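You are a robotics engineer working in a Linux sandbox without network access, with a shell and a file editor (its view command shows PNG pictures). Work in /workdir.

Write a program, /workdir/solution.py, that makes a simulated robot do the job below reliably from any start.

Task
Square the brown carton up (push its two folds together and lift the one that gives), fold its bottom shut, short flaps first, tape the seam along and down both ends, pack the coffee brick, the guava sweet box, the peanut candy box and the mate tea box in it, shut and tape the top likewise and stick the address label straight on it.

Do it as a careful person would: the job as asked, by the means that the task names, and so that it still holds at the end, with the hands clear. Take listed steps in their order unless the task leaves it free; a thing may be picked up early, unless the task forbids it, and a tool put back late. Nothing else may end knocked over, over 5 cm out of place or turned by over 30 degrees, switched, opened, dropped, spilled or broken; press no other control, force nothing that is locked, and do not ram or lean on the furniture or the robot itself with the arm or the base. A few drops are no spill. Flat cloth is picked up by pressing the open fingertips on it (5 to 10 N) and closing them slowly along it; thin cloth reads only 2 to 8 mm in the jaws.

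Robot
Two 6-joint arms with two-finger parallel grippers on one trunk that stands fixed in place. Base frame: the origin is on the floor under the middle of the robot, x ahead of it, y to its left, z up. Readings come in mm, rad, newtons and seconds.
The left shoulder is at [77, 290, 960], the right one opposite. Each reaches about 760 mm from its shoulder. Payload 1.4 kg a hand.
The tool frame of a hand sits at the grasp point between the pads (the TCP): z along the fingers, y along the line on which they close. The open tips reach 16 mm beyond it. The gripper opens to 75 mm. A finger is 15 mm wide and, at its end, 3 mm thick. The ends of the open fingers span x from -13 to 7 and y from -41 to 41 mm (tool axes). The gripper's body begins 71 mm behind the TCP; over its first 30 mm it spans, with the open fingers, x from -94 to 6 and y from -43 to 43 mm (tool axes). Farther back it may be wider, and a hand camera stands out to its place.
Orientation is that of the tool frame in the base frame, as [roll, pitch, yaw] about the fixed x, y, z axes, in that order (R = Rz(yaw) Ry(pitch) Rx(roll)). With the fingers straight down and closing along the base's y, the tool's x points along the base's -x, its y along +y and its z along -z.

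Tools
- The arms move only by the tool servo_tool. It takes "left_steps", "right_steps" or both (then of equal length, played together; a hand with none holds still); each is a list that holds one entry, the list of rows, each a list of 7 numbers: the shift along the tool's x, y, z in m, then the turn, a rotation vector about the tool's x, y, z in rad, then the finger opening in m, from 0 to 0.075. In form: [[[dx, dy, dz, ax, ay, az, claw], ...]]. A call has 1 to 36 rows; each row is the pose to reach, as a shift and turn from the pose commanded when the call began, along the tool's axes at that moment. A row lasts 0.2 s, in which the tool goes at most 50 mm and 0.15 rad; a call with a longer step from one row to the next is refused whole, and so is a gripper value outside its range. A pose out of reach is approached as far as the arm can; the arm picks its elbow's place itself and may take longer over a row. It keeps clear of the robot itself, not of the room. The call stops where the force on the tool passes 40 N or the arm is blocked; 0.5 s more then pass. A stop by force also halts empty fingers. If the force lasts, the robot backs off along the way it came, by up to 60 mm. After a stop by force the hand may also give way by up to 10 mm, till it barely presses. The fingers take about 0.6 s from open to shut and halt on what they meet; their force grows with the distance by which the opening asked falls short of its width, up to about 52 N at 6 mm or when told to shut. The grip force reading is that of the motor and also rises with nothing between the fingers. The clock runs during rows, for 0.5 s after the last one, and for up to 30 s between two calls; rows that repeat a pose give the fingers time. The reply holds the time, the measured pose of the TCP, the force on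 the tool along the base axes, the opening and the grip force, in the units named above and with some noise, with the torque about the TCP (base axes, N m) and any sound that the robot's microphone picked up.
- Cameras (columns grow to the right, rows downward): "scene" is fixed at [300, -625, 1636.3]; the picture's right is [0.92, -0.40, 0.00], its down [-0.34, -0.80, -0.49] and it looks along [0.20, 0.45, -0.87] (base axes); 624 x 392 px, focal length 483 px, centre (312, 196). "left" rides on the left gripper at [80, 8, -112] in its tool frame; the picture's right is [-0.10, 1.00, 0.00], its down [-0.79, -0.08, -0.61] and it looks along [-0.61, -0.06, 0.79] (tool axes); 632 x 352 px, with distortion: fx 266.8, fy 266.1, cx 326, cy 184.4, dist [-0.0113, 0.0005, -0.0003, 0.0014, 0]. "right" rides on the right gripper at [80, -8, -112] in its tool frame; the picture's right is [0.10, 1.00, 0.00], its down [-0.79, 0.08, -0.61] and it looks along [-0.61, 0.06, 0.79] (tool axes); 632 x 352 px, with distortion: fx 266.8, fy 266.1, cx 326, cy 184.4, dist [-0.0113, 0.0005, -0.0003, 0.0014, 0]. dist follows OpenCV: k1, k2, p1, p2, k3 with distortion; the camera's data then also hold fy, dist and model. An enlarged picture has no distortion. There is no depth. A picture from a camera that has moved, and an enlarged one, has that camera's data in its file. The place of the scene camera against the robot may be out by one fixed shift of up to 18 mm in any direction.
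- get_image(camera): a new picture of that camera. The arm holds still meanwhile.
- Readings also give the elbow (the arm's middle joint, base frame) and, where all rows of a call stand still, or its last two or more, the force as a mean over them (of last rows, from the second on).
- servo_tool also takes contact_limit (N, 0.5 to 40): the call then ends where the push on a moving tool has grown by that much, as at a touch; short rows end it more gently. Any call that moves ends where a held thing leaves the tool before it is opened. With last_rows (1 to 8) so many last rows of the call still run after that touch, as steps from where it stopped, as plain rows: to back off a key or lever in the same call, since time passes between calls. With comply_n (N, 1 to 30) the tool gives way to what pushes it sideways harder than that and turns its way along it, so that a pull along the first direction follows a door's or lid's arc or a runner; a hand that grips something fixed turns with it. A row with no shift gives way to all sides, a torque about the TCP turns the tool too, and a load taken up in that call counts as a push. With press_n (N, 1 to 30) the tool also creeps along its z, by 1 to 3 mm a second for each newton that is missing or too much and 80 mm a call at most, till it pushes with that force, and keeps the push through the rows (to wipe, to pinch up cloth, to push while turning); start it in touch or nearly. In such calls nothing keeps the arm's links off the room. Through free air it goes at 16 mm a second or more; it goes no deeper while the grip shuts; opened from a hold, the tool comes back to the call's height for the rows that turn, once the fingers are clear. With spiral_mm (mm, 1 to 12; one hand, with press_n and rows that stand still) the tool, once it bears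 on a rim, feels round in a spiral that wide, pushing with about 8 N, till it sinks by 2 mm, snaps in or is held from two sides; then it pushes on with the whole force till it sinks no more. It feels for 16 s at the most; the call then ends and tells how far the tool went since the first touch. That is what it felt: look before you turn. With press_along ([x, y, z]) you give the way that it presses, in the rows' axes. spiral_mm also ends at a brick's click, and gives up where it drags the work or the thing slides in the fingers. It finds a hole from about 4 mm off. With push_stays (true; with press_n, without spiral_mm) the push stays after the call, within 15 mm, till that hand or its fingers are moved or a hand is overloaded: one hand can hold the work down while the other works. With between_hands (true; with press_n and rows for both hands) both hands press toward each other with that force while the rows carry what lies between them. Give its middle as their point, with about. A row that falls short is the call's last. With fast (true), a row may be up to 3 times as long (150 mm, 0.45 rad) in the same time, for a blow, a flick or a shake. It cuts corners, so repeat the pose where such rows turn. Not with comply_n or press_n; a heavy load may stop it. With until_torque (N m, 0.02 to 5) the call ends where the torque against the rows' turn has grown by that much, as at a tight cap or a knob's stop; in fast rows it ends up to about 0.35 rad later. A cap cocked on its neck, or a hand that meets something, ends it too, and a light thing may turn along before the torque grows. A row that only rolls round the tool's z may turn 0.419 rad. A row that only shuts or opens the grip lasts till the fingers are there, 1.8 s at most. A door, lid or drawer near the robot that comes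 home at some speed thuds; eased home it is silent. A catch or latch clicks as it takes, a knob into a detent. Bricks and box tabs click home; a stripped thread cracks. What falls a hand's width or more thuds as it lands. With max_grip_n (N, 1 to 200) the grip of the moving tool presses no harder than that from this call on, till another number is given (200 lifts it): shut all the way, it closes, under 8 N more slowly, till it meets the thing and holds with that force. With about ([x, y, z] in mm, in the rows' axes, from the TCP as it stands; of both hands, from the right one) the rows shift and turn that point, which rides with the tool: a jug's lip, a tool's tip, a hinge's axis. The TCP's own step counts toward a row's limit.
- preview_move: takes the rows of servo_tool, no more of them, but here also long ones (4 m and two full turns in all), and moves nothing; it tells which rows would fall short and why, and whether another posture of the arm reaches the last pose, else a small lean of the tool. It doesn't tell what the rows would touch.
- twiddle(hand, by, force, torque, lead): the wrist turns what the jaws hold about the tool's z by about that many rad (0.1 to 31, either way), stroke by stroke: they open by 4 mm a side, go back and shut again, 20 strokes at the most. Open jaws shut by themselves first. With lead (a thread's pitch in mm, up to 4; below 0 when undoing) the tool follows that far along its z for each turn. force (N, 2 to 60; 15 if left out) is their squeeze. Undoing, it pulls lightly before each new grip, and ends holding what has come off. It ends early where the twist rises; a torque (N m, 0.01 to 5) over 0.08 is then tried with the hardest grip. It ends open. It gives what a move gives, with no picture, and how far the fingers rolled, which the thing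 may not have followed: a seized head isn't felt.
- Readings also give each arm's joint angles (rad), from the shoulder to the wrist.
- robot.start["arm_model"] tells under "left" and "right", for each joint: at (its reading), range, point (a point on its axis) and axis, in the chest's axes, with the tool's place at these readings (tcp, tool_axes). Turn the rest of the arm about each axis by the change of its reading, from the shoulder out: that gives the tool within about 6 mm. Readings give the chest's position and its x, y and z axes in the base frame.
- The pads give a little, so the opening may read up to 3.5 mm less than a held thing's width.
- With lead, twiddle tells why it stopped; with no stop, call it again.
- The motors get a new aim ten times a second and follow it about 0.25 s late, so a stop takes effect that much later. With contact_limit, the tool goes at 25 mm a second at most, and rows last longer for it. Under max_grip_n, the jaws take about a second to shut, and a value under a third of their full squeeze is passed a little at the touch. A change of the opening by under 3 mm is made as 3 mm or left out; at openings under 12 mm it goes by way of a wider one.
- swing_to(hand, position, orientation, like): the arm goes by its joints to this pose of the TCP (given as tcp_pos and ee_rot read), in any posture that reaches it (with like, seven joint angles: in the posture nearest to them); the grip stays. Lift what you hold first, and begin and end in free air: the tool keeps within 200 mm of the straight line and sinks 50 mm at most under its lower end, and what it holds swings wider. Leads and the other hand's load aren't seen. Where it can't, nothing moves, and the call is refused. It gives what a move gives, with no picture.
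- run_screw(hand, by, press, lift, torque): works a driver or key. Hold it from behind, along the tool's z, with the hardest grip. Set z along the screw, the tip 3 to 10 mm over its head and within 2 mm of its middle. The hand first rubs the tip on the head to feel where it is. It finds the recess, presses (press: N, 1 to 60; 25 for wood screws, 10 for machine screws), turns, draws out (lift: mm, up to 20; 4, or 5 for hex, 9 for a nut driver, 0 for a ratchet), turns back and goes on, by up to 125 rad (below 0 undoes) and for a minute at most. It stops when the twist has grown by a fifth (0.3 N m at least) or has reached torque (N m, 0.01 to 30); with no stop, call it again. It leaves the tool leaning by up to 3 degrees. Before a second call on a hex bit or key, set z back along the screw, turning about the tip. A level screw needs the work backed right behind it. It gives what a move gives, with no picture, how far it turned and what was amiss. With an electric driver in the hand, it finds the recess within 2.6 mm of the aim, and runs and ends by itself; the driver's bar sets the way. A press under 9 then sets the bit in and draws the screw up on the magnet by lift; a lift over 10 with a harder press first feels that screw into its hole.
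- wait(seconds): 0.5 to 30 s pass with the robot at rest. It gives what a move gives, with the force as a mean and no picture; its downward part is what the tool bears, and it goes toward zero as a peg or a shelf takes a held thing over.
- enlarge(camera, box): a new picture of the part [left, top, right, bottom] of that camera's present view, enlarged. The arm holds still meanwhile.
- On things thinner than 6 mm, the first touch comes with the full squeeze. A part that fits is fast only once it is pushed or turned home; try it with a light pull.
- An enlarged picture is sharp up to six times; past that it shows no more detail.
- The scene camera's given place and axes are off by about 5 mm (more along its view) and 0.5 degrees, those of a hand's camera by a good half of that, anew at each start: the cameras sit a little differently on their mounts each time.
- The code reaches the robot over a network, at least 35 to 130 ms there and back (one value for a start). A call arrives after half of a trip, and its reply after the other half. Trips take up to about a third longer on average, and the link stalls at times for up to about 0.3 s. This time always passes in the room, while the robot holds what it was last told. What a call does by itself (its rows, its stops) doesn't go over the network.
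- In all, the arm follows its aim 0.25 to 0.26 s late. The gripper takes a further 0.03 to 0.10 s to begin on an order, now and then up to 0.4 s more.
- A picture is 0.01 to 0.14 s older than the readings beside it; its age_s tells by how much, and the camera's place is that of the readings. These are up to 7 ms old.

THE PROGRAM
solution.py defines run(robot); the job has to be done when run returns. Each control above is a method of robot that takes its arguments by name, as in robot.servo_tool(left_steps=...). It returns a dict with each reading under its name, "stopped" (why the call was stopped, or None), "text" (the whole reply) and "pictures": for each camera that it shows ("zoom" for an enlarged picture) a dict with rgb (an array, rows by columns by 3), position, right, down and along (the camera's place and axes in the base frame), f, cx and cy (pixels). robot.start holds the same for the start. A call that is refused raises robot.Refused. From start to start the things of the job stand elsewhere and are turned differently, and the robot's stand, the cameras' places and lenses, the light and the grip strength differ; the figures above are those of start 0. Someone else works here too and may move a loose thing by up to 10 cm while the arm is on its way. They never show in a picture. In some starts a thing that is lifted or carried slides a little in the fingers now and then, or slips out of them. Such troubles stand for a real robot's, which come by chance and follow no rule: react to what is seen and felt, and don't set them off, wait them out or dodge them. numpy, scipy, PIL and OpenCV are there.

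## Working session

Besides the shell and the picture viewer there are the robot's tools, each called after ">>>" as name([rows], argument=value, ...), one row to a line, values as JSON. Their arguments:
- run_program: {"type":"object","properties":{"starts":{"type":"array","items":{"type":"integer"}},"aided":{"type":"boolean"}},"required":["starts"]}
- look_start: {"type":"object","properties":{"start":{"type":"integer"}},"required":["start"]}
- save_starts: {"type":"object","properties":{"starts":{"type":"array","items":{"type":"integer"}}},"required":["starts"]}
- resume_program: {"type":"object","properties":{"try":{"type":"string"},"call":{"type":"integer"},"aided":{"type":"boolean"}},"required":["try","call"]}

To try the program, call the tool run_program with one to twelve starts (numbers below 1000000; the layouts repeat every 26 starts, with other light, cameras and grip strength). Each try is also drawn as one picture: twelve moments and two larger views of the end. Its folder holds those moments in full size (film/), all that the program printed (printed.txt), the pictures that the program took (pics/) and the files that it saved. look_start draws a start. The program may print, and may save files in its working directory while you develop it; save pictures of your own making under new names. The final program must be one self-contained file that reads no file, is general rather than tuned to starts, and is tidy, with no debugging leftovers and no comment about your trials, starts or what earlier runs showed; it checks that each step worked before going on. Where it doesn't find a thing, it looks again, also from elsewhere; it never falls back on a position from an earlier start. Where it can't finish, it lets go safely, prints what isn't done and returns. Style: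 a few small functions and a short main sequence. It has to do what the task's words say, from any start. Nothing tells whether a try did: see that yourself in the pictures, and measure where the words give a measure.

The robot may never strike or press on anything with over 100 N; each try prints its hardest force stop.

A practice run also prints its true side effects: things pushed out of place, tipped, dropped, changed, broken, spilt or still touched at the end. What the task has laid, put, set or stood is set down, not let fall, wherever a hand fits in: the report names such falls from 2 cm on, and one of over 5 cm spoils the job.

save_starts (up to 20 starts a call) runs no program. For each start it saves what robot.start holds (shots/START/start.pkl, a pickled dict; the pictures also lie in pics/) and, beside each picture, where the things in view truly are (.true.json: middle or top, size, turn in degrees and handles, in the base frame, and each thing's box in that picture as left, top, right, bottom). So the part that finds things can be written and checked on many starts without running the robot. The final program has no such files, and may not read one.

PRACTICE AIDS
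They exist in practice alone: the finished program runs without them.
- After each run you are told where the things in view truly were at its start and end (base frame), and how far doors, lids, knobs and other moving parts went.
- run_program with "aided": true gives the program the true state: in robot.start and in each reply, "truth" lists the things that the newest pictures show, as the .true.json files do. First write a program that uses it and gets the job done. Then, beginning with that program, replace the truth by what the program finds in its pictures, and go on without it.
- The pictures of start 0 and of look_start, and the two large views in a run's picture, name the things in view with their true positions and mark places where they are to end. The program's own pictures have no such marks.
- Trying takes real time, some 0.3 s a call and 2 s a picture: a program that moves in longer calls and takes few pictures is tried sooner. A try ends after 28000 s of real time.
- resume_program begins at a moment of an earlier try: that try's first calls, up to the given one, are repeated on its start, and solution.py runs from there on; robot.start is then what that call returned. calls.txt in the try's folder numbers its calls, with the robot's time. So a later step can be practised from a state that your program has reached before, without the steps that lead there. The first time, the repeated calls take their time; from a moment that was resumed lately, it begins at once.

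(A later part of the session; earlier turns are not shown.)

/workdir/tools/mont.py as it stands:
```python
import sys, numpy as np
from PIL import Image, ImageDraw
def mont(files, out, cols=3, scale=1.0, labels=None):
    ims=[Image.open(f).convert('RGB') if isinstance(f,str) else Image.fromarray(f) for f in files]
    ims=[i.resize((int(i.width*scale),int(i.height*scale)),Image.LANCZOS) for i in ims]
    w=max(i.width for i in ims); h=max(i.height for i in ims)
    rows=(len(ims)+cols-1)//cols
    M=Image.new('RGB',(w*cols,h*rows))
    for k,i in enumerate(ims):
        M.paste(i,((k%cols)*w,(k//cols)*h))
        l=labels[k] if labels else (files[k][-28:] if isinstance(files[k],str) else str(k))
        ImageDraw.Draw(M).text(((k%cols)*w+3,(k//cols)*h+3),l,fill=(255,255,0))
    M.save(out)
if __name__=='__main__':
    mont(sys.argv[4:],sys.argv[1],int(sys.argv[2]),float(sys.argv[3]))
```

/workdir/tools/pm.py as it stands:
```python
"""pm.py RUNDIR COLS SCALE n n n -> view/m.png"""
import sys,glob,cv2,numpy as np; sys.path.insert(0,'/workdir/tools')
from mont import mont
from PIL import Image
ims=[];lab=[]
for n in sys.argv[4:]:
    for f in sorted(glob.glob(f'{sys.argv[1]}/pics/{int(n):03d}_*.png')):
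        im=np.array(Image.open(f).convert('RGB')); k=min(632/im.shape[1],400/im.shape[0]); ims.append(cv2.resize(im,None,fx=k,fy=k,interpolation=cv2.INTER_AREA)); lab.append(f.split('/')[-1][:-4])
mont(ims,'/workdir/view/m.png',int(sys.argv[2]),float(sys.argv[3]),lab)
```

View /workdir/view/m.png

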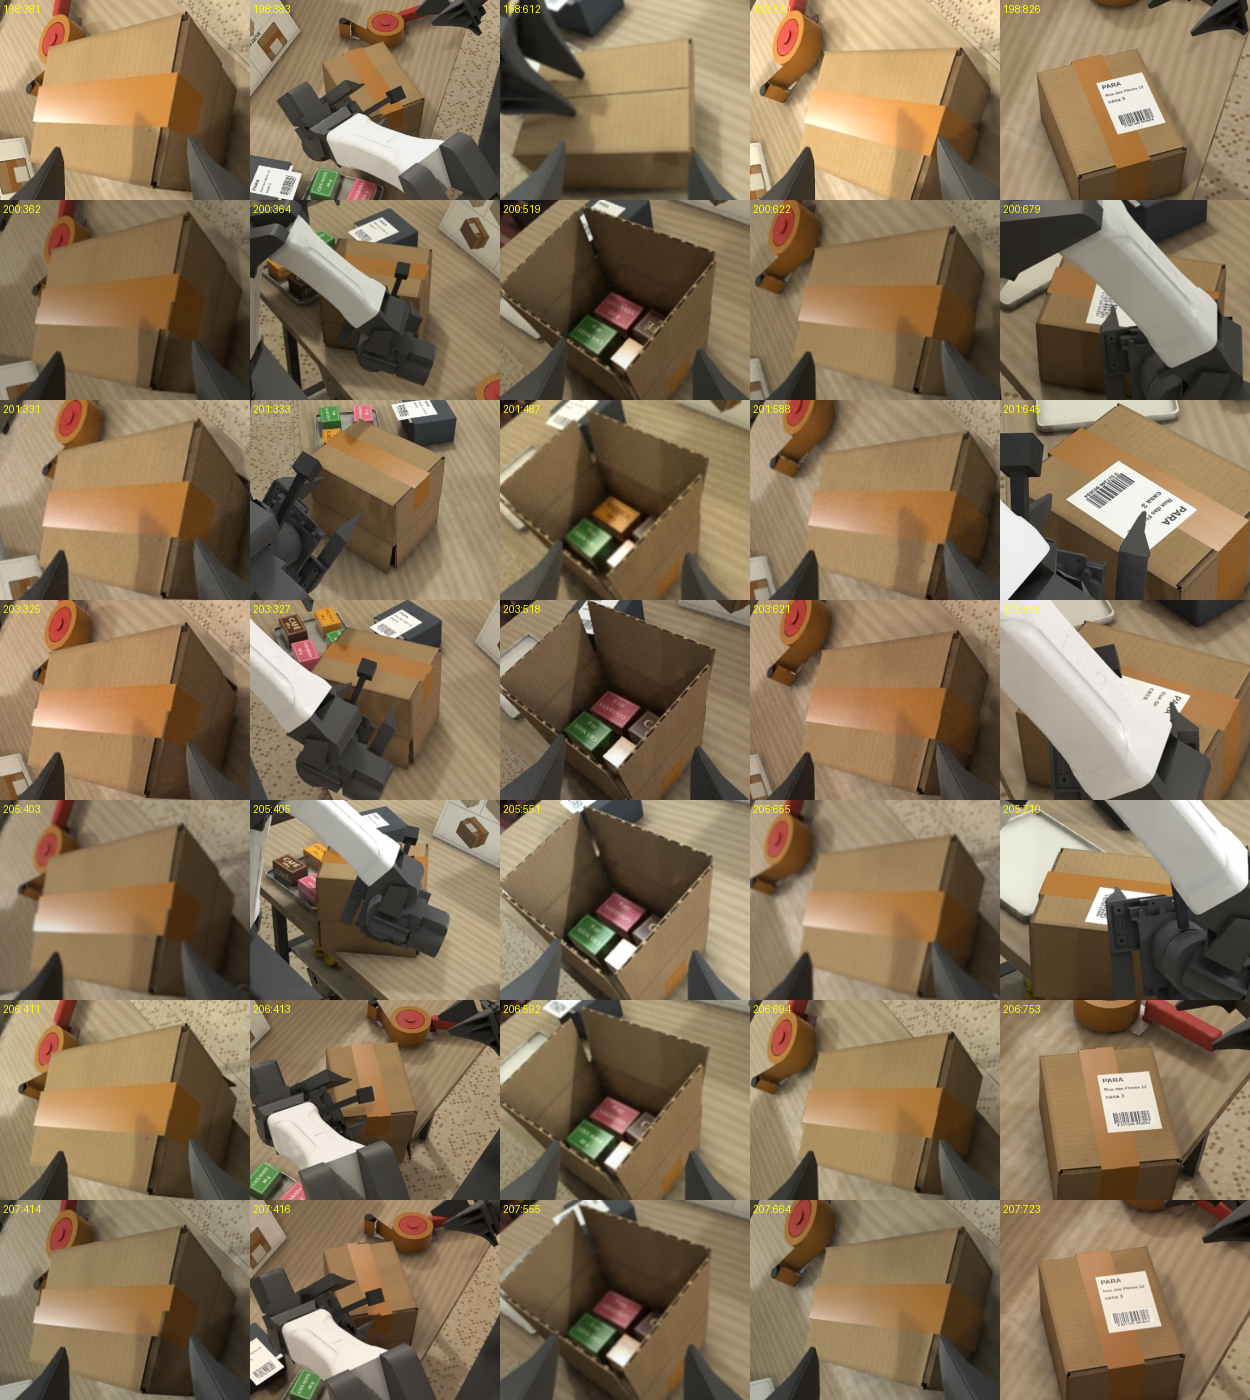

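View /workdir/view/m2.png

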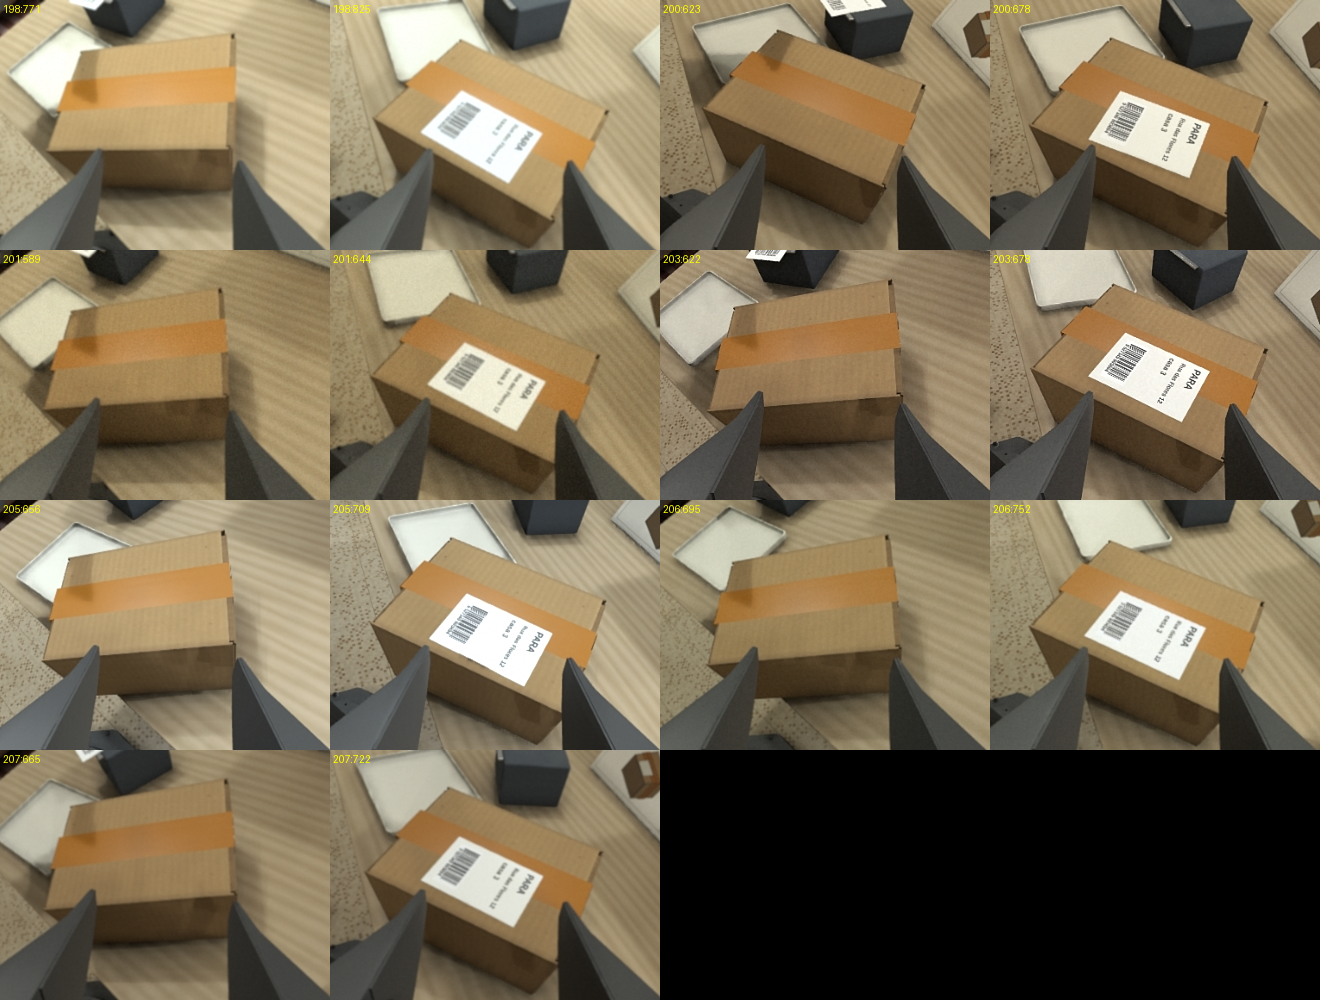

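```bash
cd /workdir && ls runs/139_start198/pics/*.png | xargs -n1 basename | awk -F_ '$1>480 && $1<615' | tr '\n' ' '; n=$(ls runs/139_start198/pics/*right.png | xargs -n1 basename | awk -F_ '$1>490 && $1<580 {print $1+0}' | tr '\n' ' '); python3 tools/pm.py runs/139_start198 3 0.7 $n
```

```text
492_left.png 493_zoom.png 497_right.png 498_zoom.png 509_right.png 510_zoom.png 513_right.png 514_zoom.png 519_left.png 520_zoom.png 522_left.png 523_zoom.png 537_left.png 538_zoom.png 542_right.png 543_zoom.png 555_right.png 556_zoom.png 558_right.png 559_zoom.png 568_left.png 569_right.png 570_zoom.png 587_left.png 588_right.png 589_zoom.png 603_left.png 604_right.png 605_zoom.png 612_right.png 613_zoom.png 
```

View /workdir/view/m.png

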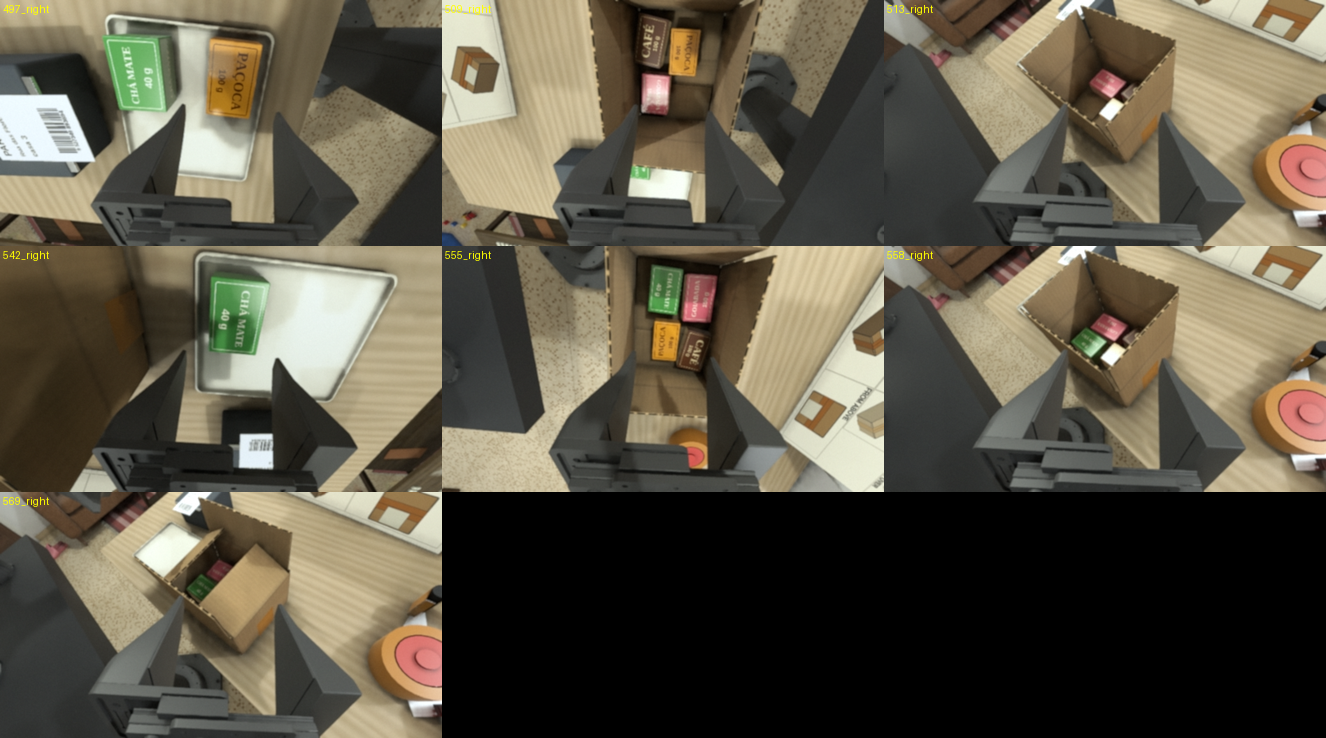

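```bash
cd /workdir && grep -n -E "open\(|pickle|truth|imwrite|\.save\(|import os|import sys|time\.sleep|print\(" solution.py; echo ---; grep -n -i -E "#.*(trial|start [0-9]|run [0-9]|debug|earlier run|todo)" solution.py; echo ---; cat src/m_pack.py src/n_label.py
```

```text
1192:    print(f"Once more, as {miss}.")
2201:            print(f"Stopped, as {trouble}. Not done:", ", ".join(words for words, _ in STEPS[number:]))
---
---
# ---------------------------------------------------------------- packing

PITCH = 12  # of the hand in the carton, at which its body and its camera pass between the short flaps
SLOTS = [vec(x, y, -47) for y in (40, -24) for x in (44, -44)]  # on the carton's floor


def box_grip(good, end, pitch):
    """Fingers on a box's long sides, the camera over one end."""
    return flat(0, 0, good.height(), 90 - 90 * end) @ tip_at((-14, 0, -16), aim(180, -pitch))


def grip_for(job, hand, good, frames, obstacles, least, leans=(0, 6, ASKEW)):
    """The most upright grip with which a hand has room at a box in these frames; None if there is none."""
    pitches = (12, 4, 20, -4) if hand == "right" else (0, 12, -12, 24, -24, -36)
    for lean, pitch, end in product(leans, pitches, (1, -1)):
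        tools = (job.leant(hand, pose(up * Z) @ frame @ box_grip(good, end, pitch), 4, most)
                 for up, most in ((0, lean), (45, 20)) for frame in frames)
        if all(job.ease(hand, [tool], obstacles, 65) > least for tool in tools):
            return end, pitch


def around(job, good):
    return job.obstacles(*SIDE, good, job.things["tray"])


def take_box(job, hand, good, how):
    grip, obstacles = box_grip(good, *how), around(job, good)
    jaw = best((72, 67, 62), lambda jaw: gap(job.body(hand, good.frame @ grip, jaw), obstacles), 7)
    take(job, hand, good, grip, jaw, (28, 58), squeeze=12)
    good.floor = TRAY_FLOOR
    job.go(hand, job.leant(hand, pose(50 * Z) @ job.goal[hand], 3), speed=100)


def level_place(job, good, place):
    """The place lowered on the tray's floor or the table; None if the tray's rim or the table's edge is in the way."""
    corners = np.abs(at(inv(job.things["tray"].frame), np.vstack(good.parts(place)[0])))[:, :2] - (100, 85)
    on_tray, beside = corners.max() < -8, corners.min(0).max() > 14 and place[0, 3] > nearest_corner(job, "tray")[0] + 5
    if on_tray or beside:
        return pose((*place[:2, 3], TABLE + 4 * on_tray), place)


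def free_places(job, good, obstacles):
    """Places with room for a box, those nearest to the right shoulder first."""
    spots = sorted(product(range(300, 481, 20), range(-120, 141, 20)), key=lambda spot: norm(spot - shoulder("right")[:2]))
    places = (level_place(job, good, flat(*spot, TABLE, yaw)) for spot, yaw in product(spots, (135, 90, 0)))
    return [place for place in places if place is not None and gap(skin(good.parts(place)), obstacles) > 18]


def bring_near(job, good, least):
    """The left hand sets a box where the right one can take it. Tells whether there was such a place."""
    obstacles = around(job, good)
    if not grip_for(job, "left", good, [good.frame], obstacles, least):
        return False
    for (lean, room), place in product(((2, 7), (6, 5), (6, 3)), free_places(job, good, obstacles)):
        if grip_for(job, "right", good, [place], obstacles, room, [lean]):
            for turned in (place, place @ flat(0, 0, 0, 180)):
                if how := grip_for(job, "left", good, [good.frame, turned], obstacles, least):
                    job.park("right")
                    take_box(job, "left", good, how)
                    put_down(job, "left", turned, job.width("left") + 17, above=45)
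                    job.look(good)
                    return True
    return False


def shove(job, good):
    """The fingertips push a box out of a place where it can't be gripped. Tells whether they could get behind it."""
    obstacles, everything, middle = around(job, good), job.obstacles(*SIDE), good.middle()
    tilted = level_place(job, good, good.frame) is None

    def worth(push):
        place = pose(push) @ good.frame
        gripped = any(grip_for(job, hand, good, [place], obstacles, 3, [6]) for hand in SIDE)
        gaps = [min(gap(skin(good.parts(pose(share * push) @ good.frame)), obstacles), 12) for share in (0.5, 1)]
        return 20 * gripped + sum(gaps) - norm(middle + push - job.things["tray"].middle()) / 5

    def way(push, hand, toward, tilt):
        start = middle + (((good.corners() - middle) @ unit(push)).min() - 16) * unit(push)
        turn = job.leant(hand, tip_at(start, aim(toward, tilt)))[:3, :3]
        return [tip_at(start, turn), tip_at(start + push + 12 * unit(push), turn)]

    def ease(how):
        start, end = way(*how)
        return min(job.ease(how[1], [start, start @ pose(-50 * Z)], everything, 0), job.ease(how[1], [end], obstacles, 0))

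    pushes = [rot(Z, good.yaw() + angle) @ (length * X) for angle, length in product(range(0, 360, 45), (25, 45, 70))]
    pushes = [push for push in pushes if level_place(job, good, pose(push) @ good.frame) is not None
              or tilted and push @ (job.things["tray"].middle() - middle) > 0]
    for push in sorted(pushes, key=worth, reverse=True):
        how = best(product([push], SIDE, range(0, 360, 45), (0, 30, -30)), ease, 3)
        if ease(how) > 0:
            hand, (start, end) = how[1], way(*how)
            job.park(other(hand))
            job.travel(hand, start @ pose(-50 * Z), 0)
            job.settle(hand)
            if job.go(hand, start, contact_limit=10):
                job.go(hand, end, speed=40)
            job.go(hand, job.raised(hand, pose(-8 * unit(push)) @ job.goal[hand] @ pose(-50 * Z), 10), speed=80)
            good.frame, good.upset = pose(push) @ good.frame, True
            job.look(good)
            return True
    return False


def inside(carton, good, margin=0):
    return all(np.abs(at(inv(carton.frame), good.middle())) < vec(85, 62, 35) + margin)


def open_slots(packed):
    """Where a box can lie among those in the carton: in the free slots, or else on a flat box that fills one."""
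    free, filled = [], []
    for slot in SLOTS:
        there = [points - slot for points in packed if (np.abs(points - slot)[:, :2] < (33, 20)).all(1).any()]
        if not there:
            free.append(slot)
        elif len(there) == 1 and norm(there[0].mean(0)[:2]) < 18 and there[0][:, 2].max() < 45:
            filled.append(slot + np.ptp(there[0][:, 2]) * Z)
    return free + filled or SLOTS


def lower(job, tool):
    """Feels its way straight down to a pose of the right hand. Tells whether it got there."""
    def above():
        return job.read("right")[2, 3] - tool[2, 3]

    job.go("right", [pose(min(above() + 10, 45) * Z) @ tool, tool], contact_limit=10)
    return above() < 12


def put_in(job, good, how, slot):
    carton, home, floor = job.carton, good.frame, TABLE + 54 + slot[2]
    job.park("left")
    take_box(job, "right", good, how)
    off = at(job.held["right"][1] @ box_grip(good, *how), TIP) - TIP
    lean = rot(X, np.interp(slot[1], (-24, 40), (-1.5, 12)))  # keeps the hand off the long walls
    tool = carton.frame @ pose(slot, lean) @ box_grip(good, np.sign(slot[0]), PITCH) @ pose(-off[0] * X)
    lowest = np.sort(np.vstack(good.parts(tool @ job.held["right"][1])[0])[:, 2])[:3].mean()  # a tilted box is pressed level
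    tool = pose((floor + 2 - lowest) * Z) @ tool
    inward = -carton.frame[:3, :3] @ (slot * (0.5, 0.5, 0))
    way = [job.raised("right", pose(share * inward) @ tool, TABLE + up - floor) for share, up in ((1, 220), (1, 160), (0, 112))]
    way.append(pose(45 * Z) @ tool)
    job.travel("right", way[0])
    job.go("right", way[1:], speed=100)
    job.settle("right")
    tilts = [(0, 0), (2.5, 3), (-2.5, -3), (-2.5, 3), (2.5, -3)]  # to get past a flap's edge on any side
    if not any(lower(job, tip_at(at(tool, TIP), tool[:3, :3] @ rot(X, x) @ rot(Y, y))) for x, y in tilts):
        job.go("right", way[::-1], speed=100)
        put_down(job, "right", home, 72, above=50)
        raise Missed(f"the {good.name} came down on something", good)
    job.let_go("right")
    job.grip("right", job.width("right") + 10)
    job.go("right", way[::-1], speed=100)
    good.frame, good.floor = carton.frame @ pose(slot), floor
    if not job.glance(good, ["right"]):
        job.look(good)


def review(job, goods):
    """Finds the goods and their tray anew, as one may have moved another."""
    tray = job.things["tray"]
    job.travel("left", job.watching("left", tray), 75)
    views = [job.photo("left")] + job.scene_photos(tray)
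    for thing in (*goods, tray):
        fit(thing, views, job.all_but(thing))


def pack_next(job, waiting, slot):
    """Packs the first of the goods that a hand can get at, or brings it within reach."""
    for least, good in product((3, 1, 0), waiting):
        if how := grip_for(job, "right", good, [good.frame], around(job, good), least):
            put_in(job, good, how, slot)
            job.look(job.carton, ["right"])
            return
        if bring_near(job, good, least):
            return
    if not any(shove(job, good) for good in waiting):
        raise Trouble(f"no hand can get at the {waiting[0].name}")
    review(job, waiting)


def pack(job):
    waiting, packed, carton, misses = [job.things[name] for name in GOODS], [], job.carton, 0
    for _ in range(30):
        for good in [good for good in waiting if inside(carton, good)]:
            packed.append(at(inv(carton.frame), skin(good.parts())))
            waiting.remove(job.things.pop(good.name))
            misses = 0
        if not waiting:
            return
        reposition(job, FOLD_YAW)
        for good in (good for good in waiting if inside(carton, good, 35)):  # the carton may have shoved it
            job.look(good)
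        try:
            slots = open_slots(packed)
            pack_next(job, waiting, slots[misses // 3 % len(slots)])
        except Missed as miss:
            recover(job, miss)
            job.look(carton, ["right"])
            review(job, [good for good in waiting if not inside(carton, good)])
            misses += 1
    raise Trouble("not all of the goods are in the carton")
# ---------------------------------------------------------------- the label

def label_place(carton):
    """On the near long flap, lengthwise and well inside its rim."""
    return carton.frame @ flat(0, -25, 54, 0)


def label_grip(job, away):
    """A pinch on the label's free end; the hand is swung aside as far as the carton asks."""
    carton, frames = cKDTree(skin(job.carton.parts())), [pose(share * away) @ job.label.frame for share in (0, 0.5, 1)]
    grips = [tip_at((-33, 0, 0), aim(0, 68, 90) @ rot(Y, -swung)) for swung in range(0, 41, 8)]
    return best(grips, lambda grip: min(gap(job.body("left", frame @ grip, 36), carton) for frame in frames), 18)


def dab(job, place, x):
    tool = tip_at(at(place, (x, 0, 0)), aim(10))
    job.go("right", [pose(max(0, 15 - job.read("right")[2, 3] + tool[2, 3]) * Z) @ job.read("right"), pose(12 * Z) @ tool], speed=70)
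    job.go("right", loaded("right", tool, -7 * Z), speed=30)


def stick_label(job):
    label, away = job.label, 27 * Z - 60 * job.label.frame[:3, 0]
    take(job, "left", label, label_grip(job, away), 36, (-5, 5), way_in=0.7 * away)
    job.shift("left", away, speed=40)
    job.look(job.carton, ["right"])
    place = label_place(job.carton)
    tool = job.carrying("left", pose(5 * Z) @ place)
    job.travel("left", pose(60 * Z) @ tool)
    job.go("left", pose(25 * Z) @ tool, speed=50)
    job.settle("left")
    job.go("left", tool, speed=40)
    job.travel("right", tip_at(at(place, (32, 0, 60)), aim(10)), 30)
    dab(job, place, 32)
    job.let_go("left")
    label.frame = place
    job.grip("left", 16)
    job.go("left", pose(5 * Z - 30 * place[:3, 0]) @ tool, speed=30)
    job.go("left", pose(30 * Z - 70 * place[:3, 0]) @ tool)
    job.park("left")
    for x in (10, -15, -38):
        dab(job, place, x)
    job.shift("right", 70 * Z)
    job.look(job.carton, ["right"])


def label_carton(job):
    label, carton = job.label, job.carton
    persist(job, label, lambda: near_to(label.frame, label_place(carton), 50, 180), lambda: stick_label(job))
    if not near_to(label.frame, label_place(carton), 25, 10):
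        raise Trouble("the label doesn't lie straight")
```

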